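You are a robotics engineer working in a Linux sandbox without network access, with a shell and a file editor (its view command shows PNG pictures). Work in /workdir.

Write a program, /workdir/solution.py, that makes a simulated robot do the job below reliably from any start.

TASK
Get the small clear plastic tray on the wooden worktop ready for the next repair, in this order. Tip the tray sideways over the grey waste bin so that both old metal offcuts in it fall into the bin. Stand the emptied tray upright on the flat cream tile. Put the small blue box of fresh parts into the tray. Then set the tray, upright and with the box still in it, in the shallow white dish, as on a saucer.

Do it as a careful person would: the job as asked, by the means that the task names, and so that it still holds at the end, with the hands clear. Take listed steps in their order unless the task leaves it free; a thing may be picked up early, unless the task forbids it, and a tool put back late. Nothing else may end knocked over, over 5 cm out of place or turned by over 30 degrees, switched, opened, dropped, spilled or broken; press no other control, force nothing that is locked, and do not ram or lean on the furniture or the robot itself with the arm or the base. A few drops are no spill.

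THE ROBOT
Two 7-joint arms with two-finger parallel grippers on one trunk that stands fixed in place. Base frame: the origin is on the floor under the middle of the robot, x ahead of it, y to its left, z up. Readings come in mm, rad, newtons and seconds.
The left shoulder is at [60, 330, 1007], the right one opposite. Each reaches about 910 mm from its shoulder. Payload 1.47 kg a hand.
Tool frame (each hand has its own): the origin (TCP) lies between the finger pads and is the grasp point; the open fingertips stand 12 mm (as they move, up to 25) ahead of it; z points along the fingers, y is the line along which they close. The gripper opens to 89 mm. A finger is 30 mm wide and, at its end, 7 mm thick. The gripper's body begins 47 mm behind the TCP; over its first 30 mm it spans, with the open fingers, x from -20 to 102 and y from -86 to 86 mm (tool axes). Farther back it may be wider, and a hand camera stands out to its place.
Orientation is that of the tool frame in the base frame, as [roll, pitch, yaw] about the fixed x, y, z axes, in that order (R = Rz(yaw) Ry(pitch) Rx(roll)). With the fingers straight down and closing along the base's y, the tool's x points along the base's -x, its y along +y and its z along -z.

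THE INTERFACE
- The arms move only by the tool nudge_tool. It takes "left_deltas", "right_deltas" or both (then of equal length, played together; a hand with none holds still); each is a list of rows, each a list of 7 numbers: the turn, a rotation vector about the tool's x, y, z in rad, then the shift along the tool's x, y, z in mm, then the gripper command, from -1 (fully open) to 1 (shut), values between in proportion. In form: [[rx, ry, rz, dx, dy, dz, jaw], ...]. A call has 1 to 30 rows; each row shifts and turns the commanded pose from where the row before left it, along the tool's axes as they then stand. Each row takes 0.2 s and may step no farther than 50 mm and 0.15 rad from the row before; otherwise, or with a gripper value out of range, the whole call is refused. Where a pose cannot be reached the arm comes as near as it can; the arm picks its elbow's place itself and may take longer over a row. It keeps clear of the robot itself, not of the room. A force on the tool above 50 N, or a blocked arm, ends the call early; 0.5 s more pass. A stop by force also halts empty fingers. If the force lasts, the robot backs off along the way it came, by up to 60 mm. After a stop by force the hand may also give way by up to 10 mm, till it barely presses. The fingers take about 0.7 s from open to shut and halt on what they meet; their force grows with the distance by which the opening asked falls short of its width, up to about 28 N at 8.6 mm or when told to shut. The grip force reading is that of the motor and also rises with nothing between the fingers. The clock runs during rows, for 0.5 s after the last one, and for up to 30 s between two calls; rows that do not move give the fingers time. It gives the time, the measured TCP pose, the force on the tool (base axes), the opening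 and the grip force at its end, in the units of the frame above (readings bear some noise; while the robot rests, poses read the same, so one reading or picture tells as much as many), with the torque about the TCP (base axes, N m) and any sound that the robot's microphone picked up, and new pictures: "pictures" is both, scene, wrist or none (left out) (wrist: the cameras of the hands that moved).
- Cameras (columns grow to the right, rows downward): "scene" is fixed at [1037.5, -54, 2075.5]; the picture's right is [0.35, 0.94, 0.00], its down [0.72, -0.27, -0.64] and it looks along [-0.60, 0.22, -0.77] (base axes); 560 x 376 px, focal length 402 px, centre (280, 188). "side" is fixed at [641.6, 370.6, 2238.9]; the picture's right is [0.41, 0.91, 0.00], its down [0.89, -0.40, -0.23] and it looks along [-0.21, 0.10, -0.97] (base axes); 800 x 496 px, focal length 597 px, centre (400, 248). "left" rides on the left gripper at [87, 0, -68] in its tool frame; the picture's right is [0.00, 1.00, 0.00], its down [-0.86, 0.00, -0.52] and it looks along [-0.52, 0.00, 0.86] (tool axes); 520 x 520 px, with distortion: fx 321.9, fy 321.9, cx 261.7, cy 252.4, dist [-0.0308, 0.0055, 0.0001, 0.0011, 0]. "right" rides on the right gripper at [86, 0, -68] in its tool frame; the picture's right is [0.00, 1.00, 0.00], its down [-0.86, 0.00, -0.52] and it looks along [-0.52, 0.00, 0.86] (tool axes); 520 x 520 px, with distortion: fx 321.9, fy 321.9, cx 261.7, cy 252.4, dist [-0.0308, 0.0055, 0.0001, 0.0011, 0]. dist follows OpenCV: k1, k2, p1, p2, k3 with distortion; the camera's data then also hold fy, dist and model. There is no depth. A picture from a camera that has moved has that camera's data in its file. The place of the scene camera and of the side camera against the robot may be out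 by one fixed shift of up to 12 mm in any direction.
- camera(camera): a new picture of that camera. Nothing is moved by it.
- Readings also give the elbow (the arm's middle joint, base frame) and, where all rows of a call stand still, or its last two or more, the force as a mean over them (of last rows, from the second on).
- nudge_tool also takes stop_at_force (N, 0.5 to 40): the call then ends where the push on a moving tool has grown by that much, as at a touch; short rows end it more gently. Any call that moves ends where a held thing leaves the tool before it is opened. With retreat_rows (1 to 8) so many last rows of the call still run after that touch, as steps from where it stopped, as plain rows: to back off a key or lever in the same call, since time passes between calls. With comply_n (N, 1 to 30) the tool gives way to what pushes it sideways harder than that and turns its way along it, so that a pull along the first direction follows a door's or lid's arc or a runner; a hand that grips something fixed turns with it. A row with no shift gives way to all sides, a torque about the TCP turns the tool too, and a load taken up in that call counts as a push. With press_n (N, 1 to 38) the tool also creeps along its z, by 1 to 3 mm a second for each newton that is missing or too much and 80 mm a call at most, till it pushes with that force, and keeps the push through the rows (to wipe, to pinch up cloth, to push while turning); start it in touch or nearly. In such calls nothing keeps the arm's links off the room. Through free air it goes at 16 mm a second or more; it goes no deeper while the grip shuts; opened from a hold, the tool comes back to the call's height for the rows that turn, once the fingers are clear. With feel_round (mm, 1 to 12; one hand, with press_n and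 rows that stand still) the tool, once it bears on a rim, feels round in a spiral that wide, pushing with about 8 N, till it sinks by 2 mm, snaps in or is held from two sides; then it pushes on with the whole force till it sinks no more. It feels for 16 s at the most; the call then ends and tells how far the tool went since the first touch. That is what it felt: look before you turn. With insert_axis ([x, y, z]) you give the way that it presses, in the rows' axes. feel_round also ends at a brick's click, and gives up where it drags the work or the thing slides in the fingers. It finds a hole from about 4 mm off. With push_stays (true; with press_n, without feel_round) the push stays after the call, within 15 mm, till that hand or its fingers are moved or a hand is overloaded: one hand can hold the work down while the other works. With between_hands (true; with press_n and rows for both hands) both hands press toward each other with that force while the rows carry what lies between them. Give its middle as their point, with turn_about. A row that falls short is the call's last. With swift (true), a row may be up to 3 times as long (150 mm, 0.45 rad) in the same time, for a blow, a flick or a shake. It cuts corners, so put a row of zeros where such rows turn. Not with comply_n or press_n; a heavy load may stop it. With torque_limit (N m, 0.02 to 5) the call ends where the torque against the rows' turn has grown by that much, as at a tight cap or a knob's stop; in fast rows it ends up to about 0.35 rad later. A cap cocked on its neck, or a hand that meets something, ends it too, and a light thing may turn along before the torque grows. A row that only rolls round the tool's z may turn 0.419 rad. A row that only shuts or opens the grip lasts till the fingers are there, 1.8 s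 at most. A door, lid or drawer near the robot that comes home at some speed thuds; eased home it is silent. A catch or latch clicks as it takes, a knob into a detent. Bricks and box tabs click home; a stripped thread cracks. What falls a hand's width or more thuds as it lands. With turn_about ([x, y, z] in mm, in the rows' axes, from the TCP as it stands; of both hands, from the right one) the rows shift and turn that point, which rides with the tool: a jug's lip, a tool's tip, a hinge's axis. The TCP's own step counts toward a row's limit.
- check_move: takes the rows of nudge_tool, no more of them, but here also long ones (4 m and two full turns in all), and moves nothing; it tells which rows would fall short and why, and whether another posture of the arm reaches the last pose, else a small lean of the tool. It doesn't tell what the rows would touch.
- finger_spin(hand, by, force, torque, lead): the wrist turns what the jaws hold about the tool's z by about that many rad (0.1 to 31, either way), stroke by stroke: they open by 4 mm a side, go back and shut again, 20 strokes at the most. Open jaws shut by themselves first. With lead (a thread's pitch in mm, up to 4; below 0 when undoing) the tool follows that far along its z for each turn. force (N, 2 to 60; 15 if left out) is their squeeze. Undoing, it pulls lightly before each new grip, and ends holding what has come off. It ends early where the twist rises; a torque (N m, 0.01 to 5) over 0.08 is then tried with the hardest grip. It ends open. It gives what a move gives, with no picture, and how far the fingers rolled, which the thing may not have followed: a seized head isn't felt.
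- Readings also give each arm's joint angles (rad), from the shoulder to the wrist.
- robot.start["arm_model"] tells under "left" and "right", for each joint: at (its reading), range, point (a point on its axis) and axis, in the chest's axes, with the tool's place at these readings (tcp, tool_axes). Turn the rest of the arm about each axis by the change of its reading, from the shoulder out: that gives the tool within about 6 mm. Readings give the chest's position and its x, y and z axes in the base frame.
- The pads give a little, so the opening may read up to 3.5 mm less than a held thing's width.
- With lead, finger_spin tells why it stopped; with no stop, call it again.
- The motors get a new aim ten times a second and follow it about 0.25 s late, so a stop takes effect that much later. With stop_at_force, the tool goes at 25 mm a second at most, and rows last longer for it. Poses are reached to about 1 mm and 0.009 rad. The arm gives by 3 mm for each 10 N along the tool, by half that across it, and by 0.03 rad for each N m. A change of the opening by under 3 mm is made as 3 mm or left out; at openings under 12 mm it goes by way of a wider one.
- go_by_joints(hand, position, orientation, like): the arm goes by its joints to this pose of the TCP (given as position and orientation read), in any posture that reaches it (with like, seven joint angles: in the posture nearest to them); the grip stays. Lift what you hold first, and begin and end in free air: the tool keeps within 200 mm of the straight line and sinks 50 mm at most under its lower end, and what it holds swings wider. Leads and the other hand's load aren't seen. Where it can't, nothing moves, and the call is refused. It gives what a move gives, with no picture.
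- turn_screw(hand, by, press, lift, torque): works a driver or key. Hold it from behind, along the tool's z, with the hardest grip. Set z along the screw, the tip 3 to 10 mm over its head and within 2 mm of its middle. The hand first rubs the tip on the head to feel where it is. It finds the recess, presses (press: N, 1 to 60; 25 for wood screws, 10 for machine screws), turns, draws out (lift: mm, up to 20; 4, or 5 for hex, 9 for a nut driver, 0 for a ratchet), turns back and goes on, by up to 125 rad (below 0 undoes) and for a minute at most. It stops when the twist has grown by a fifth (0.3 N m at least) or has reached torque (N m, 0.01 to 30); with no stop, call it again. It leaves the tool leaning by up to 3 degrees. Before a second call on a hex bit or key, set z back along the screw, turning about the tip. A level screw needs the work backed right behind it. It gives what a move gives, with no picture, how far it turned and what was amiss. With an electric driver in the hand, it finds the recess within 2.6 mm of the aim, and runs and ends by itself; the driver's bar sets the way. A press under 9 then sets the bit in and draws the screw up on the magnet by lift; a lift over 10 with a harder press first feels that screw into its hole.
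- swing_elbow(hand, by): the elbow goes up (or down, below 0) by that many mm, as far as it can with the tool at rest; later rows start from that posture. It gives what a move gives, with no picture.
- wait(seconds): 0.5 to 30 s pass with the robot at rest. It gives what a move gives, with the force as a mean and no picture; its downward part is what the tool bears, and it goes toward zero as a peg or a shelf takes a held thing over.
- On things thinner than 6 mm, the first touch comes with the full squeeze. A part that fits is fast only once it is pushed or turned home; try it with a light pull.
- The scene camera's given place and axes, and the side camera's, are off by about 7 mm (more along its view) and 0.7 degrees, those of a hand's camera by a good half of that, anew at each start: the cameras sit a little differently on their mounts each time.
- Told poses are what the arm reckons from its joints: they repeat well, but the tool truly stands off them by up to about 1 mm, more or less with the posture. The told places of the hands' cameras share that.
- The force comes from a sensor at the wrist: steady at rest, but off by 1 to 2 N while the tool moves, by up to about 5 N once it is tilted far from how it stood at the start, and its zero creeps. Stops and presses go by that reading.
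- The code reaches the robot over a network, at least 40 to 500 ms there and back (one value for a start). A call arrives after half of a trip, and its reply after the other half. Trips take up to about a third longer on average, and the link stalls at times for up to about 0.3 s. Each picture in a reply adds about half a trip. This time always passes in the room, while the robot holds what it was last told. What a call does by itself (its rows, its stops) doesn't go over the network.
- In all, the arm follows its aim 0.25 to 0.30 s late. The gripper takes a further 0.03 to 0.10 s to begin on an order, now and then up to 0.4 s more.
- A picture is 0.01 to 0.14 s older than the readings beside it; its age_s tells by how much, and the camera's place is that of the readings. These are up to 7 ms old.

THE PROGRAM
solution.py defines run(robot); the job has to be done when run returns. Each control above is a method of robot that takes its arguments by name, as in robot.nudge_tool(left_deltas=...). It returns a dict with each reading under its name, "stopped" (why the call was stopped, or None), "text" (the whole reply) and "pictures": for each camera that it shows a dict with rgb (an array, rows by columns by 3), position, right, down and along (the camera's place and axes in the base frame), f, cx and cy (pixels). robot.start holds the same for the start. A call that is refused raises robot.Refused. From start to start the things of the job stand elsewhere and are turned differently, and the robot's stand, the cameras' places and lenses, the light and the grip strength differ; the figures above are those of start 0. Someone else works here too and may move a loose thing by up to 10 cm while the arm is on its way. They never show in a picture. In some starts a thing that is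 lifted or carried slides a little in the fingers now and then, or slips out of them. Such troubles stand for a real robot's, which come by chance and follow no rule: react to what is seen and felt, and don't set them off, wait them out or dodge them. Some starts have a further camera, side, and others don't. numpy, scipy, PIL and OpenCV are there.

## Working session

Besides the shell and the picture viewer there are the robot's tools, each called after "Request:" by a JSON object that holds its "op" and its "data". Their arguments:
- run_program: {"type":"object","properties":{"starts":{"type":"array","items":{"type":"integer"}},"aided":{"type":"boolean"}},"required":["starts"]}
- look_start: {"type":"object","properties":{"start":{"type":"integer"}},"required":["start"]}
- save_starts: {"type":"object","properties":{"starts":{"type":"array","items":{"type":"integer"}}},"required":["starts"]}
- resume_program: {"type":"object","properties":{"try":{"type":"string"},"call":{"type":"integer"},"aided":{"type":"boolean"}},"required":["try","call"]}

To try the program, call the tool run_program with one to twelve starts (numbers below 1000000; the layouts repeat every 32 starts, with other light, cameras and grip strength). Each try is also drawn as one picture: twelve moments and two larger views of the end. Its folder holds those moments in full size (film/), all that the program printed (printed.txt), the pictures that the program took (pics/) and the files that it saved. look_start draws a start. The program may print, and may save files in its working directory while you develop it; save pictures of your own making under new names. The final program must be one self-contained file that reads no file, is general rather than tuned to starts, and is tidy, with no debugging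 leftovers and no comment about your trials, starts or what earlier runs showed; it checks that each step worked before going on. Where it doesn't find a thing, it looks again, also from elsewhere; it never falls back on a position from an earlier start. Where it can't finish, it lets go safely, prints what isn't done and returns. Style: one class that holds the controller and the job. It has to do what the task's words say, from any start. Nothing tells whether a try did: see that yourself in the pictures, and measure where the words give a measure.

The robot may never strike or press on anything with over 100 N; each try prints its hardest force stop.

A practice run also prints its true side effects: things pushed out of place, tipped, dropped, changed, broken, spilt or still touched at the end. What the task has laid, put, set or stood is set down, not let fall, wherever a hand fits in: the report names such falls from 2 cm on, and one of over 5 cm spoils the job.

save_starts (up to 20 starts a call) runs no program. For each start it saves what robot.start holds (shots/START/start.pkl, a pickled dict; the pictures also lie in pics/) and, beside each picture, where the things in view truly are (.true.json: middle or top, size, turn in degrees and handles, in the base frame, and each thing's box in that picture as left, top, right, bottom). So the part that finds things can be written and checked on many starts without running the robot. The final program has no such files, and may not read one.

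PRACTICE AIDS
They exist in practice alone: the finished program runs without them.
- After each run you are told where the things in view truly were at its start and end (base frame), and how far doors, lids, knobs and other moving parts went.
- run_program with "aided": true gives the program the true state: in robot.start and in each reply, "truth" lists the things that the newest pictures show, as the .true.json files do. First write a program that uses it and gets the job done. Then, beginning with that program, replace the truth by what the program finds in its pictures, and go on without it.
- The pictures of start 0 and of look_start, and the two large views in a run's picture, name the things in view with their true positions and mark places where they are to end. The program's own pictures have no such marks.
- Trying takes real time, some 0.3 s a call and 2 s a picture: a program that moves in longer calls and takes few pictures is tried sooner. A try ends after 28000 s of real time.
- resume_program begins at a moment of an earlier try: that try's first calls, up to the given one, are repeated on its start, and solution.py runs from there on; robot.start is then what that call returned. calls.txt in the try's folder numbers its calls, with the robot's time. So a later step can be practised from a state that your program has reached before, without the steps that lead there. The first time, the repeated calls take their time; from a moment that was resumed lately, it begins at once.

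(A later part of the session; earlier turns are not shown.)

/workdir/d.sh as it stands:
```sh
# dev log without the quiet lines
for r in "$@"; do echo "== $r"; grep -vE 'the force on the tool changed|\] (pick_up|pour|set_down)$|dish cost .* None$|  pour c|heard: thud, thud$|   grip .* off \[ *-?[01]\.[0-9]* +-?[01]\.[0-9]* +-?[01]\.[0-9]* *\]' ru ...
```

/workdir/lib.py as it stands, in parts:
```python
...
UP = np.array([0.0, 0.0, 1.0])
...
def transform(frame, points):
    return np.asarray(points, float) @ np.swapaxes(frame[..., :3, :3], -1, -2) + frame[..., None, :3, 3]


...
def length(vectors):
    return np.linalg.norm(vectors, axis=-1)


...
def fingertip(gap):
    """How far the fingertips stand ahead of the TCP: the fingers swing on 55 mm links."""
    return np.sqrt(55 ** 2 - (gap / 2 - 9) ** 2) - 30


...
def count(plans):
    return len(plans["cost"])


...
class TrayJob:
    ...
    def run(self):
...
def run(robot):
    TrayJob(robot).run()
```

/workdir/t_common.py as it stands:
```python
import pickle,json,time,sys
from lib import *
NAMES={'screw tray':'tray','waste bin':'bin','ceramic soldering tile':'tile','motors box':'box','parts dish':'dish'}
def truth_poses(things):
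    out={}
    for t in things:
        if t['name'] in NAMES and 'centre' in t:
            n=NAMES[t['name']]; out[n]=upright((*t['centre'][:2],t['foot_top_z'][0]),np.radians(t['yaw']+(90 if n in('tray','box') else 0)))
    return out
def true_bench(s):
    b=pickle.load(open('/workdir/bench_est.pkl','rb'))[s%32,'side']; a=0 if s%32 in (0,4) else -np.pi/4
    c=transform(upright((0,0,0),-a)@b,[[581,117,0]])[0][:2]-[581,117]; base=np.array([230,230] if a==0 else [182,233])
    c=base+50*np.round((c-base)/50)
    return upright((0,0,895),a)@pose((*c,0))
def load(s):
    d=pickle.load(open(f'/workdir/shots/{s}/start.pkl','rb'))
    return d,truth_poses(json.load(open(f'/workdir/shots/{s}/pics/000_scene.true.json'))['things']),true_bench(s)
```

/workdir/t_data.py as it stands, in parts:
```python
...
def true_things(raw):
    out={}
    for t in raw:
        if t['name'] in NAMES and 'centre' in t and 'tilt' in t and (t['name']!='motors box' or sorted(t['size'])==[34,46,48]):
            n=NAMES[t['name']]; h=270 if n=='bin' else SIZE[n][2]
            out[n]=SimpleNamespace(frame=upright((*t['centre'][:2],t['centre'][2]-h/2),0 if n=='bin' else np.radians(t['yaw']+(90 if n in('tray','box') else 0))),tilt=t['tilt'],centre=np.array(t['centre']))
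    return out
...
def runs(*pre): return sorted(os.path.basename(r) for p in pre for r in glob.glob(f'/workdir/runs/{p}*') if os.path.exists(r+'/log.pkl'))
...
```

Request:
{"op": "run_program", "data": {"starts": [69,70,71,72,73,74,75,76,77,78,79,80], "aided": true}}

```text
start 69: the program ran to its end; ended at 161 s after 95 calls; force stops 0; side effects: none; picture: runs/027_start69/film.png
truly, at the start (base frame, mm): screw tray middle [751.0, -249.0, 904.0], turned -31.0 degrees; waste bin middle [540.0, 96.0, 1030.0], turned 45.0 degrees; ceramic soldering tile middle [642.0, -184.0, 901.0], turned 178.0 degrees; motors box middle [664.0, -47.0, 912.0], turned -83.0 degrees; screw tray top [751.0, -249.0, 899.0], turned -31.0 degrees; parts dish middle [863.0, -193.0, 903.0], turned -25.0 degrees; masking tape middle [724.0, 266.0, 907.0], turned 45.0 degrees
truly, at the end (base frame, mm): screw tray middle [864.0, -195.0, 908.0], turned -115.0 degrees; waste bin middle [540.0, 96.0, 1030.0], turned 45.0 degrees; ceramic soldering tile middle [642.0, -184.0, 901.0], turned 178.0 degrees; motors box middle [863.0, -193.0, 920.0], turned -115.0 degrees; screw tray top [864.0, -195.0, 903.0], turned -115.0 degrees; parts dish middle [863.0, -193.0, 903.0], turned -25.0 degrees; masking tape middle [724.0, 266.0, 907.0], turned 45.0 degrees
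truly, parts that move: kitchen scale tare button slides from 0 (shut) to 2 (open) mm: -0 at the start, -0 to -0 on the way, -0 at the end; cameras drawer slides from 0 (shut) to 130 (open) mm: 0 at the start, 0 to 0 on the way, 0 at the end; motors drawer slides from 0 (shut) to 130 (open) mm: 0 at the start, 0 to 0 on the way, 0 at the end; grey cupboard drawer slides from 0 (shut) to 475 (open) mm: 0 at the start, 0 to 0 on the way, 0 at the end; shields drawer slides from 0 (shut) to 130 (open) mm: 0 at the start, 0 to 0 on the way, 0 at the end; boards drawer slides from 0 (shut) to 130 (open) mm: 0 at the start, 0 to 0 on the way, 0 at the end; picks drawer slides from 0 (shut) to 130 (open) mm: 0 at the start, 0 to 0 on the way, 0 at the end; tested drawer slides from 0 (shut) to 130 (open) mm: 0 at the start, 0 to 0 on the way, 0 at the end
The job is done.

start 70: the program ran to its end; ended at 223 s after 121 calls; force stops 0; side effects: none; picture: runs/027_start70/film.png
truly, at the start (base frame, mm): screw tray middle [670.0, -146.0, 904.0], turned -32.0 degrees; waste bin middle [538.0, 108.0, 1030.0], turned -155.0 degrees; ceramic soldering tile middle [726.0, -245.0, 901.0], turned -155.0 degrees; motors box middle [798.0, -35.0, 912.0], turned -29.0 degrees; screw tray top [670.0, -146.0, 899.0], turned -32.0 degrees; parts dish middle [867.0, -132.0, 903.0], turned 45.0 degrees; cable box middle [831.0, 244.0, 1337.0], turned -42.0 degrees
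truly, at the end (base frame, mm): screw tray middle [831.0, -135.0, 908.0], turned -40.0 degrees; waste bin middle [538.0, 108.0, 1030.0], turned -155.0 degrees; ceramic soldering tile middle [726.0, -245.0, 901.0], turned -155.0 degrees; motors box middle [837.0, -127.0, 920.0], turned -40.0 degrees; screw tray top [831.0, -135.0, 903.0], turned -40.0 degrees; parts dish middle [829.0, -140.0, 903.0], turned 50.0 degrees; cable box middle [831.0, 244.0, 1337.0], turned -42.0 degrees
truly, parts that move: cameras drawer slides from 0 (shut) to 130 (open) mm: 0 at the start, 0 to 0 on the way, 0 at the end; motors drawer slides from 0 (shut) to 130 (open) mm: 0 at the start, 0 to 0 on the way, 0 at the end; kitchen scale tare button slides from 0 (shut) to 2 (open) mm: -0 at the start, -0 to -0 on the way, -0 at the end; shields drawer slides from 0 (shut) to 130 (open) mm: 0 at the start, 0 to 0 on the way, 0 at the end; boards drawer slides from 0 (shut) to 130 (open) mm: 0 at the start, 0 to 0 on the way, 0 at the end; picks drawer slides from 0 (shut) to 130 (open) mm: 0 at the start, 0 to 0 on the way, 0 at the end; tested drawer slides from 0 (shut) to 130 (open) mm: 0 at the start, 0 to 0 on the way, 0 at the end; grey cupboard drawer slides from 0 (shut) to 475 (open) mm: 0 at the start, 0 to 0 on the way, 0 at the end
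The job is done.

start 71: the program ran to its end; ended at 228 s after 118 calls; force stops 0; side effects: none; picture: runs/027_start71/film.png
truly, at the start (base frame, mm): screw tray middle [622.0, -170.0, 904.0], turned 99.0 degrees; waste bin middle [515.0, 12.0, 1030.0], turned 130.0 degrees; metal offcut middle [607.0, -173.0, 900.0], turned 99.0 degrees; metal offcut middle [636.0, -168.0, 900.0], turned 99.0 degrees; ceramic soldering tile middle [794.0, -308.0, 901.0], turned -73.0 degrees; motors box middle [775.0, -57.0, 912.0], turned 136.0 degrees; screw tray top [622.0, -170.0, 899.0], turned 99.0 degrees; parts dish middle [907.0, -172.0, 903.0], turned 45.0 degrees
truly, at the end (base frame, mm): screw tray middle [879.0, -150.0, 908.0], turned 113.0 degrees; waste bin middle [515.0, 12.0, 1030.0], turned 130.0 degrees; ceramic soldering tile middle [794.0, -308.0, 901.0], turned -73.0 degrees; motors box middle [877.0, -151.0, 920.0], turned -158.0 degrees; screw tray top [879.0, -150.0, 903.0], turned 113.0 degrees; parts dish middle [879.0, -150.0, 903.0], turned 23.0 degrees
truly, parts that move: cameras drawer slides from 0 (shut) to 130 (open) mm: 0 at the start, 0 to 0 on the way, 0 at the end; motors drawer slides from 0 (shut) to 130 (open) mm: 0 at the start, 0 to 0 on the way, 0 at the end; boards drawer slides from 0 (shut) to 130 (open) mm: 0 at the start, 0 to 0 on the way, 0 at the end; shields drawer slides from 0 (shut) to 130 (open) mm: 0 at the start, 0 to 0 on the way, 0 at the end; picks drawer slides from 0 (shut) to 130 (open) mm: 0 at the start, 0 to 0 on the way, 0 at the end; kitchen scale tare button slides from 0 (shut) to 2 (open) mm: -0 at the start, -0 to -0 on the way, -0 at the end; tested drawer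 slides from 0 (shut) to 130 (open) mm: 0 at the start, 0 to 0 on the way, 0 at the end; cells drawer slides from 0 (shut) to 130 (open) mm: 0 at the start, 0 to 0 on the way, 0 at the end
The job is done.

start 72: the program ran to its end; ended at 177 s after 97 calls; force stops 0; side effects: none; picture: runs/027_start72/film.png
truly, at the start (base frame, mm): screw tray middle [645.0, -139.0, 904.0], turned 31.0 degrees; waste bin middle [523.0, 25.0, 1030.0], turned 34.0 degrees; ceramic soldering tile middle [698.0, -320.0, 901.0], turned 45.0 degrees; motors box middle [904.0, -167.0, 912.0], turned 30.0 degrees; screw tray top [645.0, -139.0, 899.0], turned 31.0 degrees; parts dish middle [786.0, -201.0, 903.0], turned -138.0 degrees
truly, at the end (base frame, mm): screw tray middle [786.0, -201.0, 908.0], turned -48.0 degrees; waste bin middle [523.0, 25.0, 1030.0], turned 34.0 degrees; ceramic soldering tile middle [698.0, -320.0, 901.0], turned 45.0 degrees; motors box middle [785.0, -202.0, 920.0], turned 42.0 degrees; screw tray top [786.0, -201.0, 903.0], turned -48.0 degrees; parts dish middle [786.0, -201.0, 903.0], turned -138.0 degrees
truly, parts that move: cameras drawer slides from 0 (shut) to 130 (open) mm: 0 at the start, 0 to 0 on the way, 0 at the end; kitchen scale tare button slides from 0 (shut) to 2 (open) mm: -0 at the start, -0 to -0 on the way, -0 at the end; motors drawer slides from 0 (shut) to 130 (open) mm: 0 at the start, 0 to 0 on the way, 0 at the end; shields drawer slides from 0 (shut) to 130 (open) mm: 0 at the start, 0 to 0 on the way, 0 at the end; boards drawer slides from 0 (shut) to 130 (open) mm: 0 at the start, 0 to 0 on the way, 0 at the end; grey cupboard drawer slides from 0 (shut) to 475 (open) mm: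 0 at the start, 0 to 0 on the way, 0 at the end; picks drawer slides from 0 (shut) to 130 (open) mm: 0 at the start, 0 to 0 on the way, 0 at the end; tested drawer slides from 0 (shut) to 130 (open) mm: 0 at the start, 0 to 0 on the way, 0 at the end
The job is done.

start 73: the program ran to its end; ended at 165 s after 91 calls; force stops 0; side effects: none; picture: runs/027_start73/film.png
truly, at the start (base frame, mm): screw tray middle [630.0, -156.0, 904.0], turned -33.0 degrees; waste bin middle [602.0, 95.0, 1030.0], turned -48.0 degrees; metal offcut middle [638.0, -144.0, 900.0], turned -33.0 degrees; ceramic soldering tile middle [774.0, -218.0, 901.0], turned -86.0 degrees; motors box middle [735.0, -61.0, 912.0], turned 68.0 degrees; screw tray top [630.0, -156.0, 899.0], turned -33.0 degrees; parts dish middle [886.0, -95.0, 903.0], turned -178.0 degrees
truly, at the end (base frame, mm): screw tray middle [885.0, -97.0, 908.0], turned -88.0 degrees; waste bin middle [602.0, 95.0, 1030.0], turned -48.0 degrees; ceramic soldering tile middle [774.0, -219.0, 901.0], turned -86.0 degrees; motors box middle [884.0, -97.0, 920.0], turned 2.0 degrees; screw tray top [885.0, -97.0, 903.0], turned -88.0 degrees; parts dish middle [886.0, -95.0, 903.0], turned -178.0 degrees
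truly, parts that move: cameras drawer slides from 0 (shut) to 130 (open) mm: 0 at the start, 0 to 0 on the way, 0 at the end; motors drawer slides from 0 (shut) to 130 (open) mm: 0 at the start, 0 to 0 on the way, 0 at the end; kitchen scale tare button slides from 0 (shut) to 2 (open) mm: -0 at the start, -0 to -0 on the way, -0 at the end; shields drawer slides from 0 (shut) to 130 (open) mm: 0 at the start, 0 to 0 on the way, 0 at the end; grey cupboard drawer slides from 0 (shut) to 475 (open) mm: 0 at the start, 0 to 0 on the way, 0 at the end; boards drawer slides from 0 (shut) to 130 (open) mm: 0 at the start, 0 to 0 on the way, 0 at the end; picks drawer slides from 0 (shut) to 130 (open) mm: 0 at the start, 0 to 0 on the way, 0 at the end; tested drawer slides from 0 (shut) to 130 (open) mm: 0 at the start, 0 to 0 on the way, 0 at the end
The job is done.

start 74: the program ran to its end; ended at 162 s after 100 calls; force stops 0; side effects: none; picture: runs/027_start74/film.png
truly, at the start (base frame, mm): screw tray middle [629.0, -72.0, 904.0], turned 87.0 degrees; waste bin middle [540.0, 152.0, 1030.0], turned -47.0 degrees; ceramic soldering tile middle [718.0, -207.0, 901.0], turned -40.0 degrees; motors box middle [690.0, 40.0, 912.0], turned 51.0 degrees; screw tray top [629.0, -72.0, 899.0], turned 87.0 degrees; parts dish middle [842.0, -91.0, 903.0], turned -60.0 degrees
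truly, at the end (base frame, mm): screw tray middle [839.0, -87.0, 908.0], turned 29.0 degrees; waste bin middle [540.0, 152.0, 1030.0], turned -47.0 degrees; ceramic soldering tile middle [718.0, -207.0, 901.0], turned -40.0 degrees; motors box middle [833.0, -77.0, 920.0], turned 29.0 degrees; screw tray top [839.0, -87.0, 903.0], turned 29.0 degrees; parts dish middle [842.0, -91.0, 903.0], turned -60.0 degrees
truly, parts that move: cameras drawer slides from 0 (shut) to 130 (open) mm: 0 at the start, 0 to 0 on the way, 0 at the end; motors drawer slides from 0 (shut) to 130 (open) mm: 0 at the start, 0 to 0 on the way, 0 at the end; shields drawer slides from 0 (shut) to 130 (open) mm: 0 at the start, 0 to 0 on the way, 0 at the end; picks drawer slides from 0 (shut) to 130 (open) mm: 0 at the start, 0 to 0 on the way, 0 at the end; kitchen scale tare button slides from 0 (shut) to 2 (open) mm: -0 at the start, -0 to -0 on the way, -0 at the end; tested drawer slides from 0 (shut) to 130 (open) mm: 0 at the start, 0 to 0 on the way, 0 at the end; grey cupboard drawer slides from 0 (shut) to 475 (open) mm: 0 at the start, 0 to 0 on the way, 0 at the end; boards drawer slides from 0 (shut) to 130 (open) mm: 0 at the start, 0 to 0 on the way, 0 at the end
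The job is done.

start 75: the program ran to its end; ended at 147 s after 95 calls; force stops 0; side effects: none; picture: runs/027_start75/film.png
truly, at the start (base frame, mm): screw tray middle [684.0, -125.0, 904.0], turned -124.0 degrees; waste bin middle [580.0, 119.0, 1030.0], turned 143.0 degrees; ceramic soldering tile middle [722.0, -251.0, 901.0], turned 142.0 degrees; motors box middle [718.0, 1.0, 912.0], turned 57.0 degrees; screw tray top [684.0, -125.0, 899.0], turned -124.0 degrees; parts dish middle [872.0, -84.0, 903.0], turned 28.0 degrees; cable box middle [831.0, 244.0, 1337.0], turned -42.0 degrees
truly, at the end (base frame, mm): screw tray middle [871.0, -85.0, 908.0], turned -63.0 degrees; waste bin middle [580.0, 119.0, 1030.0], turned 143.0 degrees; ceramic soldering tile middle [722.0, -251.0, 901.0], turned 142.0 degrees; motors box middle [871.0, -86.0, 920.0], turned 118.0 degrees; screw tray top [871.0, -85.0, 903.0], turned -63.0 degrees; parts dish middle [872.0, -84.0, 903.0], turned 27.0 degrees; cable box middle [831.0, 244.0, 1337.0], turned -42.0 degrees
truly, parts that move: cameras drawer slides from 0 (shut) to 130 (open) mm: 0 at the start, 0 to 0 on the way, 0 at the end; motors drawer slides from 0 (shut) to 130 (open) mm: 0 at the start, 0 to 0 on the way, 0 at the end; shields drawer slides from 0 (shut) to 130 (open) mm: 0 at the start, 0 to 0 on the way, 0 at the end; boards drawer slides from 0 (shut) to 130 (open) mm: 0 at the start, 0 to 0 on the way, 0 at the end; picks drawer slides from 0 (shut) to 130 (open) mm: 0 at the start, 0 to 0 on the way, 0 at the end; kitchen scale tare button slides from 0 (shut) to 2 (open) mm: -0 at the start, -0 to -0 on the way, -0 at the end; tested drawer slides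 from 0 (shut) to 130 (open) mm: 0 at the start, 0 to 0 on the way, 0 at the end; grey cupboard drawer slides from 0 (shut) to 475 (open) mm: 0 at the start, 0 to 0 on the way, 0 at the end
The job is done.

start 76: the program ran to its end; ended at 149 s after 95 calls; force stops 0; side effects: none; picture: runs/027_start76/film.png
truly, at the start (base frame, mm): screw tray middle [710.0, -1.0, 904.0], turned 100.0 degrees; waste bin middle [539.0, 132.0, 1030.0], turned -37.0 degrees; ceramic soldering tile middle [720.0, -173.0, 901.0], turned 163.0 degrees; motors box middle [781.0, -62.0, 912.0], turned 150.0 degrees; screw tray top [710.0, -1.0, 899.0], turned 100.0 degrees; parts dish middle [877.0, -124.0, 903.0], turned -42.0 degrees
truly, at the end (base frame, mm): screw tray middle [881.0, -128.0, 908.0], turned 47.0 degrees; waste bin middle [539.0, 132.0, 1030.0], turned -38.0 degrees; ceramic soldering tile middle [720.0, -173.0, 901.0], turned 163.0 degrees; motors box middle [888.0, -135.0, 920.0], turned 138.0 degrees; screw tray top [881.0, -128.0, 903.0], turned 47.0 degrees; parts dish middle [877.0, -124.0, 903.0], turned -42.0 degrees
truly, parts that move: cameras drawer slides from 0 (shut) to 130 (open) mm: 0 at the start, 0 to 0 on the way, 0 at the end; motors drawer slides from 0 (shut) to 130 (open) mm: 0 at the start, 0 to 0 on the way, 0 at the end; shields drawer slides from 0 (shut) to 130 (open) mm: 0 at the start, 0 to 0 on the way, 0 at the end; kitchen scale tare button slides from 0 (shut) to 2 (open) mm: -0 at the start, -0 to -0 on the way, -0 at the end; boards drawer slides from 0 (shut) to 130 (open) mm: 0 at the start, 0 to 0 on the way, 0 at the end; grey cupboard drawer slides from 0 (shut) to 475 (open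) mm: 0 at the start, 0 to 0 on the way, 0 at the end; picks drawer slides from 0 (shut) to 130 (open) mm: 0 at the start, 0 to 0 on the way, 0 at the end; tested drawer slides from 0 (shut) to 130 (open) mm: 0 at the start, 0 to 0 on the way, 0 at the end
The job is done.

start 77: the program ran to its end; ended at 170 s after 100 calls; force stops 0; side effects: none; picture: runs/027_start77/film.png
truly, at the start (base frame, mm): screw tray middle [741.0, -66.0, 904.0], turned -39.0 degrees; waste bin middle [498.0, 88.0, 1030.0], turned -55.0 degrees; ceramic soldering tile middle [646.0, -167.0, 901.0], turned 4.0 degrees; motors box middle [731.0, 58.0, 912.0], turned -144.0 degrees; screw tray top [741.0, -66.0, 899.0], turned -39.0 degrees; parts dish middle [847.0, -132.0, 903.0], turned -173.0 degrees
truly, at the end (base frame, mm): screw tray middle [846.0, -132.0, 908.0], turned -83.0 degrees; waste bin middle [498.0, 88.0, 1030.0], turned -55.0 degrees; ceramic soldering tile middle [646.0, -167.0, 901.0], turned 4.0 degrees; motors box middle [845.0, -133.0, 920.0], turned -81.0 degrees; screw tray top [846.0, -132.0, 903.0], turned -83.0 degrees; parts dish middle [847.0, -132.0, 903.0], turned -173.0 degrees
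truly, parts that move: cameras drawer slides from 0 (shut) to 130 (open) mm: 0 at the start, 0 to 0 on the way, 0 at the end; motors drawer slides from 0 (shut) to 130 (open) mm: 0 at the start, 0 to 0 on the way, 0 at the end; shields drawer slides from 0 (shut) to 130 (open) mm: 0 at the start, 0 to 0 on the way, 0 at the end; kitchen scale tare button slides from 0 (shut) to 2 (open) mm: -0 at the start, -0 to -0 on the way, -0 at the end; grey cupboard drawer slides from 0 (shut) to 475 (open) mm: 0 at the start, 0 to 0 on the way, 0 at the end; boards drawer slides from 0 (shut) to 130 (open) mm: 0 at the start, 0 to 0 on the way, 0 at the end; picks drawer slides from 0 (shut) to 130 (open) mm: 0 at the start, 0 to 0 on the way, 0 at the end; tested drawer slides from 0 (shut) to 130 (open) mm: 0 at the start, 0 to 0 on the way, 0 at the end
The job is done.

start 78: the program ran to its end; ended at 153 s after 94 calls; force stops 0; side effects: none; picture: runs/027_start78/film.png
truly, at the start (base frame, mm): screw tray middle [653.0, -177.0, 904.0], turned -145.0 degrees; waste bin middle [539.0, 116.0, 1030.0], turned -49.0 degrees; ceramic soldering tile middle [703.0, -14.0, 901.0], turned -44.0 degrees; motors box middle [765.0, 71.0, 912.0], turned -154.0 degrees; screw tray top [653.0, -177.0, 899.0], turned -145.0 degrees; parts dish middle [868.0, -127.0, 903.0], turned 135.0 degrees
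truly, at the end (base frame, mm): screw tray middle [871.0, -131.0, 908.0], turned -135.0 degrees; waste bin middle [539.0, 116.0, 1030.0], turned -49.0 degrees; ceramic soldering tile middle [703.0, -14.0, 901.0], turned -44.0 degrees; motors box middle [879.0, -139.0, 920.0], turned -134.0 degrees; screw tray top [871.0, -131.0, 903.0], turned -135.0 degrees; parts dish middle [868.0, -127.0, 903.0], turned 135.0 degrees
truly, parts that move: cameras drawer slides from 0 (shut) to 130 (open) mm: 0 at the start, 0 to 0 on the way, 0 at the end; motors drawer slides from 0 (shut) to 130 (open) mm: 0 at the start, 0 to 0 on the way, 0 at the end; grey cupboard drawer slides from 0 (shut) to 475 (open) mm: 0 at the start, 0 to 0 on the way, 0 at the end; shields drawer slides from 0 (shut) to 130 (open) mm: 0 at the start, 0 to 0 on the way, 0 at the end; kitchen scale tare button slides from 0 (shut) to 2 (open) mm: -0 at the start, -0 to -0 on the way, -0 at the end; picks drawer slides from 0 (shut) to 130 (open) mm: 0 at the start, 0 to 0 on the way, 0 at the end; tested drawer slides from 0 (shut) to 130 (open) mm: 0 at the start, 0 to 0 on the way, 0 at the end; boards drawer slides from 0 (shut) to 130 (open) mm: 0 at the start, 0 to 0 on the way, 0 at the end
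The job is done.

start 79: the program ran to its end; ended at 283 s after 172 calls; force stops 0; side effects: none; picture: runs/027_start79/film.png
truly, at the start (base frame, mm): screw tray middle [620.0, -101.0, 904.0], turned 97.0 degrees; waste bin middle [518.0, 67.0, 1030.0], turned 43.0 degrees; ceramic soldering tile middle [712.0, -183.0, 901.0], turned 49.0 degrees; motors box middle [672.0, 166.0, 912.0], turned -89.0 degrees; screw tray top [620.0, -101.0, 899.0], turned 97.0 degrees; parts dish middle [833.0, -124.0, 903.0], turned 143.0 degrees
truly, at the end (base frame, mm): screw tray middle [836.0, -127.0, 908.0], turned 53.0 degrees; waste bin middle [518.0, 67.0, 1030.0], turned 43.0 degrees; metal offcut middle [504.0, 127.0, 900.0], turned -62.0 degrees; metal offcut middle [431.0, 57.0, 900.0], turned -99.0 degrees; ceramic soldering tile middle [712.0, -183.0, 901.0], turned 49.0 degrees; motors box middle [846.0, -134.0, 920.0], turned -37.0 degrees; screw tray top [836.0, -127.0, 903.0], turned 53.0 degrees; parts dish middle [833.0, -124.0, 903.0], turned 143.0 degrees
truly, parts that move: cameras drawer slides from 0 (shut) to 130 (open) mm: 0 at the start, 0 to 0 on the way, 0 at the end; motors drawer slides from 0 (shut) to 130 (open) mm: 0 at the start, 0 to 0 on the way, 0 at the end; kitchen scale tare button slides from 0 (shut) to 2 (open) mm: -0 at the start, -0 to -0 on the way, -0 at the end; shields drawer slides from 0 (shut) to 130 (open) mm: 0 at the start, 0 to 0 on the way, 0 at the end; grey cupboard drawer slides from 0 (shut) to 475 (open) mm: 0 at the start, 0 to 0 on the way, 0 at the end; picks drawer slides from 0 (shut) to 130 (open) mm: 0 at the start, 0 to 0 on the way, 0 at the end; tested drawer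 slides from 0 (shut) to 130 (open) mm: 0 at the start, 0 to 0 on the way, 0 at the end
The job is done.

start 80: the program ran to its end; ended at 191 s after 121 calls; force stops 0; side effects: none; picture: runs/027_start80/film.png
truly, at the start (base frame, mm): screw tray middle [699.0, -83.0, 904.0], turned -11.0 degrees; waste bin middle [575.0, 110.0, 1030.0], turned -39.0 degrees; ceramic soldering tile middle [754.0, -265.0, 901.0], turned 120.0 degrees; motors box middle [767.0, 43.0, 912.0], turned 71.0 degrees; screw tray top [699.0, -83.0, 899.0], turned -11.0 degrees; parts dish middle [876.0, -129.0, 903.0], turned 59.0 degrees
truly, at the end (base frame, mm): screw tray middle [846.0, -116.0, 908.0], turned 150.0 degrees; waste bin middle [575.0, 110.0, 1030.0], turned -40.0 degrees; ceramic soldering tile middle [754.0, -265.0, 901.0], turned 120.0 degrees; motors box middle [850.0, -104.0, 920.0], turned -29.0 degrees; screw tray top [846.0, -116.0, 903.0], turned 150.0 degrees; parts dish middle [845.0, -120.0, 903.0], turned 61.0 degrees
truly, parts that move: cameras drawer slides from 0 (shut) to 130 (open) mm: 0 at the start, 0 to 0 on the way, 0 at the end; motors drawer slides from 0 (shut) to 130 (open) mm: 0 at the start, 0 to 0 on the way, 0 at the end; shields drawer slides from 0 (shut) to 130 (open) mm: 0 at the start, 0 to 0 on the way, 0 at the end; kitchen scale tare button slides from 0 (shut) to 2 (open) mm: -0 at the start, -0 to -0 on the way, -0 at the end; boards drawer slides from 0 (shut) to 130 (open) mm: 0 at the start, 0 to 0 on the way, 0 at the end; picks drawer slides from 0 (shut) to 130 (open) mm: 0 at the start, 0 to 0 on the way, 0 at the end; tested drawer slides from 0 (shut) to 130 (open) mm: 0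 at the start, 0 to 0 on the way, 0 at the end; grey cupboard drawer slides from 0 (shut) to 475 (open) mm: 0 at the start, 0 to 0 on the way, 0 at the end
The job is done.
```

```bash
cd /workdir; sh d.sh 027_69 027_70 027_71 027_72 027_73 027_74 027_75 027_76 027_77 027_78 027_79 027_80 | grep -vE '^\[[0-9]+\] look (\+[a-z]+;? ?)+$' | cut -c1-200
```

```text
== 027_69
[5] tray->tilerw60l50s | [39] box->trayrw47l30s | [54] look slid box [-0.8 1.1 2. ] 0deg depth 15.2
[66] tray->dishrw60l40s | [95] END [] 161.1
== 027_70
[5] dish cost 30.0 dish->None r w 3 l 40 s 0 c 8.0
[5] dish->Nonerw3l40 | [29] tray->tilerw60l50s | [63] box->trayrw47l40s | [90] tray->dishrw3l40 | [121] END [] 223.2
== 027_71
[5] dish cost 30.0 dish->None r w 3 l 50 s 0 c 4.8
[5] dish->Nonerw3l50 | [16] grip dish gap 2.8 off [ 0.3 -2.4 0.7] 0 bias [ 0.6 -0.2 -0.8] 1 depth 9.9
[30] tray->tilerw60l20s | [48] look slid tray [-1.7 -0.6 3.1] 2deg depth 13.7
[54] look slid tray [-0.3 -0.6 2.2] 1deg depth 12.6
[62] box->trayrw47l30s | [72] grip box gap 44.4 off [2.4 0.1 0.9] -0 bias [ 1.1 -0.5 -3.3] 1 depth 16.4
[90] tray->dishrw60l40s | [105] look slid tray [1. 0.3 3.3] 0deg depth 13.2
[118] END [] 228.2
== 027_72
[5] tray->tilerw60l50s | [36] box->trayrw47l60s | [49] MOVED box [904.0, -167.0, 895.0] y120 -> [913.0, -180.0, 895.0] y139 pick_up
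[51] grip box gap 50.4 off [ 5.9 18.1 0.5] -19 bias [ 0. -0.1 -1.2] 1 depth 16.2
[66] tray->dishrw60l30s | [97] END [] 177.0
== 027_73
[7] tray->tilerw60l40s | [30] look slid tray [-0.2 0.4 -2. ] 1deg depth 17.1
[41] box->trayrw47l40s | [64] tray->dishrw60l50s | [91] END [] 165.0
== 027_74
[6] tray->tilerw60l50s | [23] look slid tray [-1.1 -0.5 2.5] 3deg depth 13.0
[29] SLID tray [-5.2 -0.7 3.6] in thing [-0.1 0.7 -6.3] t60.8 since grip 21.4 z1012 n7
[30] look slid tray [-2.9 0.2 3.3] 5deg depth 8.8
[41] box->trayrw47l60s | [56] look slid box [-0.3 0.4 3.8] 1deg depth 12.7
[69] tray->dishrw3l40 | [90] look slid tray [0.5 1.3 2.7] 4deg depth 10.0
[100] END [] 162.3
== 027_75
[5] tray->tilerw3l50 | [40] box->trayrw47l50s | [66] tray->dishrw60l40s | [95] END [] 146.5
== 027_76
[6] tray->tilerw3l50 | [29] look slid tray [-2.3 0.1 0.1] 4deg depth 12.0
[31] look slid tray [ 0.9 0. -0.3] 2deg depth 12.8
[38] box->trayrw47l30s | [64] tray->dishrw3l40 | [95] END [] 148.6
== 027_77
[6] tray->tilerw60l40s | [24] SLID tray [ 0.4 -3.6 3.3] in thing [ 2.5 3.6 -2.3] t51.2 since grip 11.8 z1305 n22
[25] SLID tray [-0.5 3.1 -3.9] in thing [-2.9 -3. 2.7] t55.3 since grip 15.9 z1267 n17
[41] box->trayrw47l40s | [54] grip box gap 47.9 off [ 2.2 -0.6 0.1] -2 bias [-0. -0. -1.2] 1 depth 16.8
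[70] tray->dishrw60l40s | [100] END [] 169.6
== 027_78
[6] look +dish; ERR dish [-4.2 -4.7 0. ] 0; +tile; +tray; +box
[6] tray->tilerw3l40 | [10] look ERR dish [-3.6 -5. 0. ] 0
[40] box->trayrw47l40s | [50] grip box gap 51.2 off [2.5 2.6 1.7] 2 bias [-0.6 -0.1 -2.5] 0 depth 14.8
[64] tray->dishrw3l40 | [78] look slid tray [0.2 0.3 2.4] 1deg depth 10.1
[94] END [] 153.1
== 027_79
[10] tray->tilerw3l50 | [44] box->Nonelw47l50s | [77] box->trayrw47l60s | [104] look slid box [-0.2 1.1 2.5] 1deg depth 14.8
[115] tray->dishrw3l40 | [127] nudge r n6 t217.8 stopped in row 5 (right hand): the held thing left the tool; the commanded pose is now the measured one
[127] LOST tray
[139] tray->dishrw3l40 | [158] look slid tray [ 0.1 -1.4 1.4] 3deg depth 11.7
[160] look slid tray [ 0.1 -2.6 1.5] 4deg depth 10.3
[172] END [] 283.3
== 027_80
[6] dish cost 30.0 dish->None r w 3 l 40 s 0 c 8.2
[6] dish->Nonerw3l40 | [16] grip dish gap 2.9 off [-0.2 -2.3 0.3] 1 bias [ 0.2 -0.3 -0.9] 1 depth 10.2
[30] tray->tilerw60l50s | [66] box->trayrw47l50s | [93] tray->dishrw3l40 | [121] END [] 191.2
```

```bash
cd /workdir; export OMP_NUM_THREADS=1 OPENBLAS_NUM_THREADS=1; cat t_data.py | head -50; sed -n 1,60p dev/base.py
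```

```text
from t_common import *
import glob,os
np.set_printoptions(suppress=True,linewidth=200,precision=2)
def true_things(raw):
    out={}
    for t in raw:
        if t['name'] in NAMES and 'centre' in t and 'tilt' in t and (t['name']!='motors box' or sorted(t['size'])==[34,46,48]):
            n=NAMES[t['name']]; h=270 if n=='bin' else SIZE[n][2]
            out[n]=SimpleNamespace(frame=upright((*t['centre'][:2],t['centre'][2]-h/2),0 if n=='bin' else np.radians(t['yaw']+(90 if n in('tray','box') else 0))),tilt=t['tilt'],centre=np.array(t['centre']))
    return out
def pics(run,static=False):
    log=pickle.load(open(f'/workdir/runs/{run}/log.pkl','rb')); rd=log[0][2]; out=[]
    for i,e in enumerate(log):
        if 'left_position' in e[2]: rd=e[2]
        if e[0]=='camera' and (static or e[1]['camera'] in HANDS):
            h=e[1]['camera']; n=e[3]; raw=e[2].get('truth',[])
            out.append(SimpleNamespace(run=run,i=i,hand=h,pic=e[2]['pictures'][h],reading=rd,tool=tool_pose(rd,h) if h in HANDS else None,gap=rd.get(h+'_finger_gap'),true=true_things(raw),raw=raw,phase=n['phase'],things=n['things'],held=n['held'] and SimpleNamespace(**n['held']),bench=n['bench'],emptied=n['emptied'],start=log[0][2]))
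    return out
def runs(*pre): return sorted(os.path.basename(r) for p in pre for r in glob.glob(f'/workdir/runs/{p}*') if os.path.exists(r+'/log.pkl'))
def crop(p,centre,r=110,k=2):
    v=make_view(p.pic); c=project(v,[centre])[0]
    M=np.array([[k,0,k*(r-c[0])],[0,k,k*(r-c[1])]],float)
    return cv2.warpAffine(p.pic['rgb'],M,(2*r*k,2*r*k),flags=cv2.INTER_CUBIC),M
_cal={}
def cal(p):
    if (p.run,p.hand) not in _cal: _cal[p.run,p.hand]=camera_shift(make_view(p.start['pictures'][p.hand]),tool_pose(p.start,p.hand),p.start[p.hand+'_finger_gap'])
    return _cal[p.run,p.hand]
def view_of(p):
    v=make_view(p.pic); v.camera=shifted(v.camera,p.tool[:3,:3]@cal(p)); v.blockers=hand_solids(p.tool,p.gap); return v
def draw_box(im,M,v,F,size,col=(255,0,0)):
    x,y,z=size; P=grid((-x/2,x/2),(-y/2,y/2),(0,z)); q=project(v,transform(F,P))@M[:,:2].T+M[:,2]
    for i in range(8):
        for j in (1,2,4):
            if not i&j:
                a,b=q[i],q[i|j]
                for t0,t1 in ((0,.25),(.75,1)): cv2.line(im,tuple((16*(a+(b-a)*t0)).round().astype(int).tolist()),tuple((16*(a+(b-a)*t1)).round().astype(int).tolist()),col,1,cv2.LINE_AA,4)
def zoom(p,v,centre,mm=75,px=480):
    c=project(v,[centre])[0]; r=mm*v.focal[0]/(inverse(v.camera)@np.append(centre,1))[2]; k=px/2/r
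    M=np.array([[k,0,k*(r-c[0])],[0,k,k*(r-c[1])]],float)
    return cv2.warpAffine(p.pic['rgb'],M,(px,px),flags=cv2.INTER_CUBIC),M
def draw_edges(im,M,groups):
    for g in groups:
        if not len(g.points): continue
        q=project(g.view,g.points)@M[:,:2].T+M[:,2]
        for a,r in zip(q,edge_rates([g])[0]): cv2.circle(im,tuple(a.round().astype(int).tolist()),2,(0,255,0) if r>.5 else (255,255,0) if r>.2 else (255,0,0),-1)
def scene_of(p):
    T={n:t.frame for n,t in p.true.items()}; allT={**p.things,**T}
    if p.held:
        allT[p.held.name]=p.tool@inverse(p.held.grip)
        if p.held.load is not None: allT['box']=allT['tray']@p.held.load

# ======== dev layer
import pickle, time
NAMES={'screw tray':'tray','waste bin':'bin','ceramic soldering tile':'tile','motors box':'box','parts dish':'dish'}
def truth_poses(things):
    out={}
    for t in things:
        if t['name'] in NAMES and 'tilt' in t and 'centre' in t and (t['name']!='motors box' or sorted(t['size'])==[34,46,48]):
            n=NAMES[t['name']]; h=270 if n=='bin' else SIZE[n][2]
            out[n]=upright((*t['centre'][:2],t['centre'][2]-h/2),0 if n=='bin' else np.radians(t['yaw']+(90 if n in('tray','box') else 0)))
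    return out
def short(T): return f"{np.round(T[:3,3],1).tolist()} y{np.degrees(yaw_of(T)):.0f}"
def desc(w):
    if not w.hand: return 'none'
    r=w.reach; sk=np.degrees(wrap(yaw_of(r['open']),np.pi/2)); return f"{w.step.name}->{w.step.host} {w.hand[0]} w{r['width']:2.0f} l{np.degrees(np.arcsin(r['grip'][2,0])):3.0f} s{sk:3.0f} c{w.cost:4.1f}"
class Dev(TrayJob):
    verbose=False
    def __init__(self,robot):
        super().__init__(robot); self.log=[('start',{},robot.start,None)]; self.note=None; self.phase='survey'; self.out=open('dev.txt','w')
    def say(self,*a): print(f'[{len(self.log)-1}]',*a,file=self.out,flush=True)
    def call(self,control,**k):
        try: r=super().call(control,**k)
        except self.robot.Refused as e:
            self.say('REFUSED',control,e); raise
        h=self.held
        if 'truth' in r: self.watch_truth(r)
        self.log.append((control,k,r,dict(phase=self.phase,things=dict(self.things),bench=self.bench,emptied=self.emptied,held=dict(vars(h)) if h else None)))
        if h and 'truth' in r and control!='camera' and self.gap(h.hand)<h.gap+3:
            c=[t['centre'] for t in r['truth'] if NAMES.get(t['name'])==h.name and 'tilt' in t and 'centre' in t and (h.name!='box' or sorted(t['size'])==[34,46,48])]
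            if c:
                c=transform(inverse(self.tool(h.hand)),c)[0]
                if hasattr(h,'c') and length(c-h.c)>3.6: self.say('  SLID',h.name,(c-h.c).round(1),'in thing',(h.grip[:3,:3]@(c-h.c)).round(1),f"t{r['time_s']} since grip {r['time_s']-h.t0:.1f} z{self.tool(h.hand)[2,3]:.0f} n{len(k.get(h.hand+'_deltas',[]))}")
                if not hasattr(h,'c'): h.t0=r['time_s']
                h.c=c
        h=k.get('hand') or ('left' if 'left_deltas' in k else 'right')
        snd=[l for l in r['text'].split('\n') if 'sound' in l.lower() or 'heard' in l.lower()]
        if (self.verbose or r.get('stopped') or snd) and control!='camera':
            n=len(k.get(h+'_deltas',[]))
            self.say(f"  {control[:5]} {h[0]} n{n} t{r.get('time_s')} p{r.get(h+'_position')} gap {r.get(h+'_finger_gap')} gf {r.get(h+'_gripper_force')} F{r.get(h+'_ft_force')}", (r['stopped'] or '')[:110], *snd)
        return r
    def watch_truth(self,r):
        seen=self.__dict__.setdefault('seen',{}); held=self.held and (self.held.name,'box' if self.held.load is not None else '') or ()
        for n,f in truth_poses(r['truth']).items():
            if n in held or n in self.unchecked: seen.pop(n,None); continue
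            if n in seen and length((f-seen[n])[:3,3])>8: self.say('MOVED',n,short(seen[n]),'->',short(f),self.phase)
            seen[n]=f
        for n in held: seen.pop(n,None)
    def save(self): pickle.dump(self.log,open('log.pkl','wb'))
    def plan_next(self):
        t=time.process_time(); w=super().plan_next(); self.say('PLAN',desc(w),f'{time.process_time()-t:.0f}s'); return w
    def plan_dish_shift(self,cost,rate):
        w=super().plan_dish_shift(cost,rate); self.say(f'dish cost {cost:.1f}',w and desc(w)); return w
    def plan_carry(self,step,lift=0.):
        p=super().plan_carry(step,lift)
        if p is None: self.say('NO CARRY')
        elif 'pour' in p:
            t=p['pour'][-1]@inverse(self.held.grip); self.say(f"  pour c{p['cost']:.1f} tray at",((t@pose((0,0,9)))[:3,3]-self.things['bin'][:3,3]-270*UP).round(),'down in tray',(-t[2,:3]).round(2),'tool z',p['pour'][-1][:3,2].round(2))
        return p
    def let_go(self):
        if self.held: self.say('LET GO',self.held.name,getattr(self.held,'swung',None))
```

```bash
cd /workdir; export OMP_NUM_THREADS=1 OPENBLAS_NUM_THREADS=1; cat > t_pinch.py <<'E'
from t_data import *
from multiprocessing import Pool
def one(run):
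    log=pickle.load(open(f'/workdir/runs/{run}/log.pkl','rb')); out=[]; prev=None; cur=None
    txt=open(f'/workdir/runs/{run}/dev.txt').read(); ns=txt.count('SLID')
    for i,e in enumerate(log[1:],1):
        h=e[3]['held']; r=e[2]
        if not h: cur=None; continue
        if cur is None:
            cur=dict(run=run[:3]+'_'+run[9:],i=i,name=h['name'],w=round(h['width']),laden=h['load'] is not None,tilts=[],lost=False,gf=None,fz=None,ns=ns); out.append(cur)
            g=h['grip']; cur['lean']=round(np.degrees(np.arcsin(np.hypot(*g[:2,2])))); 
            pad=transform(g,[(fingertip(h['gap'])-5)*UP])[0]; cur['pad']=pad[:2].round(); cur['box']=None if h['load'] is None else h['load'][:2,3].round()
        hand=h['hand']
        if 'left_position' in r and e[0]=='nudge_tool':
            if cur['gf'] is None: cur['gf']=r[hand+'_gripper_force']; cur['fz']=r[hand+'_ft_force'][2]
            if r[hand+'_finger_gap']<1: cur['lost']=len(cur['tilts'])+1
            T=true_things(r.get('truth',[])).get(h['name'])
            cur['tilts'].append(T and round(T.tilt))
    return out
if __name__=='__main__':
    R=sum(Pool(2).map(one,runs(*sys.argv[1:])),[]); pickle.dump(R,open('pinch.pkl','wb'))
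    from collections import Counter
    for k,v in sorted(Counter((c['name'],c['w']<10,c['laden'],bool(c['lost'])) for c in R).items()): print(k,v)
    for c in sorted([c for c in R if c['laden'] and c['w']<10],key=lambda c:c['gf'] or 0):
        print(c['run'],'gf',c['gf'],'lean',c['lean'],'arm',round(length(c['pad']-c['box'])),'end' if abs(c['pad'][0])>35 else 'side','slides',c['ns'],'tilt',c['tilts'][:1],c['tilts'][-2:-1],'LOST %d'%c['lost'] if c['lost'] else '')
E
python t_pinch.py 015 016 017 018 019 020 021 022 024 025 026 027
```

```text
('box', False, False, False) 103
('box', False, False, True) 1
('dish', True, False, False) 16
('tray', False, False, False) 78
('tray', False, True, False) 46
('tray', True, False, False) 27
('tray', True, False, True) 3
('tray', True, True, False) 53
('tray', True, True, True) 10
016_27 gf 16.1 lean 40 arm 51 end slides 2 tilt [0] [1] 
015_27 gf 16.5 lean 40 arm 50 end slides 3 tilt [0] [] LOST 1
015_27 gf 16.6 lean 40 arm 58 end slides 3 tilt [0] [1] 
016_18 gf 16.7 lean 40 arm 53 end slides 1 tilt [0] [] LOST 1
015_27 gf 16.8 lean 40 arm 49 end slides 3 tilt [0] [1] 
015_27 gf 16.9 lean 40 arm 51 end slides 3 tilt [0] [0] LOST 2
027_78 gf 17.5 lean 40 arm 52 end slides 0 tilt [0] [2] 
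017_18 gf 18.5 lean 40 arm 53 end slides 2 tilt [0] [1] 
018_42 gf 19.6 lean 40 arm 50 end slides 1 tilt [0] [1] 
016_2 gf 21.3 lean 40 arm 51 end slides 1 tilt [0] [] LOST 1
015_15 gf 21.7 lean 40 arm 53 end slides 4 tilt [0] [0] 
017_15 gf 21.8 lean 40 arm 52 end slides 1 tilt [0] [0] 
026_67 gf 22.6 lean 40 arm 49 end slides 2 tilt [0] [] LOST 1
025_67 gf 22.7 lean 40 arm 50 end slides 1 tilt [0] [] LOST 1
027_79 gf 22.7 lean 40 arm 53 end slides 0 tilt [0] [] LOST 1
025_67 gf 22.8 lean 40 arm 58 end slides 1 tilt [0] [] LOST 1
021_46 gf 22.9 lean 40 arm 52 end slides 0 tilt [0] [0] 
015_22 gf 23.0 lean 40 arm 50 end slides 2 tilt [0] [1] 
016_2 gf 23.1 lean 40 arm 52 end slides 1 tilt [0] [1] 
021_47 gf 23.1 lean 40 arm 52 end slides 0 tilt [0] [0] 
021_55 gf 23.1 lean 40 arm 52 end slides 1 tilt [0] [] LOST 1
018_35 gf 24.2 lean 40 arm 52 end slides 0 tilt [0] [2] 
015_28 gf 24.4 lean 40 arm 51 end slides 1 tilt [0] [1] 
024_60 gf 24.4 lean 40 arm 54 end slides 2 tilt [0] [0] 
026_67 gf 24.4 lean 40 arm 50 end slides 2 tilt [0] [1] 
022_51 gf 24.6 lean 40 arm 51 end slides 3 tilt [0] [4] 
025_67 gf 24.6 lean 40 arm 50 end slides 1 tilt [0] [0] 
026_48 gf 24.7 lean 50 arm 52 end slides 2 tilt [1] [1] 
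026_48 gf 24.7 lean 40 arm 50 end slides 2 tilt [0] [3] 
026_59 gf 24.7 lean 40 arm 55 end slides 0 tilt [0] [1] 
027_70 gf 24.7 lean 40 arm 53 end slides 0 tilt [0] [0] 
015_23 gf 24.8 lean 40 arm 52 end slides 0 tilt [0] [0] 
016_12 gf 24.8 lean 40 arm 56 end slides 3 tilt [0] [1] 
022_59 gf 24.8 lean 40 arm 53 end slides 0 tilt [0] [0] 
022_60 gf 24.8 lean 40 arm 53 end slides 3 tilt [0] [1] 
022_66 gf 24.8 lean 40 arm 55 end slides 0 tilt [0] [1] 
027_76 gf 24.8 lean 40 arm 52 end slides 0 tilt [0] [1] 
027_80 gf 24.8 lean 40 arm 53 end slides 0 tilt [0] [1] 
017_14 gf 24.9 lean 40 arm 55 end slides 0 tilt [0] [0] 
022_51 gf 24.9 lean 40 arm 52 end slides 3 tilt [2] [1] 
022_67 gf 24.9 lean 40 arm 53 end slides 1 tilt [0] [0] 
024_57 gf 24.9 lean 40 arm 54 end slides 2 tilt [0] [1] 
024_59 gf 24.9 lean 40 arm 52 end slides 0 tilt [0] [0] 
026_48 gf 24.9 lean 40 arm 50 end slides 2 tilt [13] [21] 
026_59 gf 24.9 lean 40 arm 57 end slides 0 tilt [13] [4] 
017_34 gf 25.0 lean 40 arm 53 end slides 0 tilt [0] [1] 
022_51 gf 25.0 lean 40 arm 50 end slides 3 tilt [1] [2] 
024_67 gf 25.0 lean 40 arm 54 end slides 2 tilt [0] [1] 
025_57 gf 25.0 lean 40 arm 55 end slides 0 tilt [0] [0] 
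026_48 gf 25.0 lean 40 arm 51 end slides 2 tilt [0] [0] LOST 2
026_67 gf 25.0 lean 50 arm 51 end slides 2 tilt [13] [1] 
017_44 gf 25.1 lean 40 arm 51 end slides 0 tilt [0] [1] 
022_57 gf 25.1 lean 40 arm 53 end slides 1 tilt [0] [0] 
025_57 gf 25.1 lean 30 arm 58 end slides 0 tilt [14] [19] 
021_50 gf 25.2 lean 40 arm 51 end slides 0 tilt [0] [0] 
021_53 gf 25.2 lean 40 arm 54 end slides 0 tilt [0] [0] 
025_57 gf 25.2 lean 40 arm 53 end slides 0 tilt [2] [1] 
021_48 gf 25.3 lean 50 arm 53 end slides 3 tilt [0] [1] 
021_55 gf 25.3 lean 40 arm 48 end slides 1 tilt [0] [3] 
027_74 gf 25.3 lean 40 arm 52 end slides 1 tilt [0] [1] 
022_51 gf 25.4 lean 40 arm 51 end slides 3 tilt [5] [1] 
016_21 gf 25.5 lean 40 arm 52 end slides 2 tilt [0] [2] 
027_79 gf 25.7 lean 40 arm 53 end slides 0 tilt [0] [1] 
```

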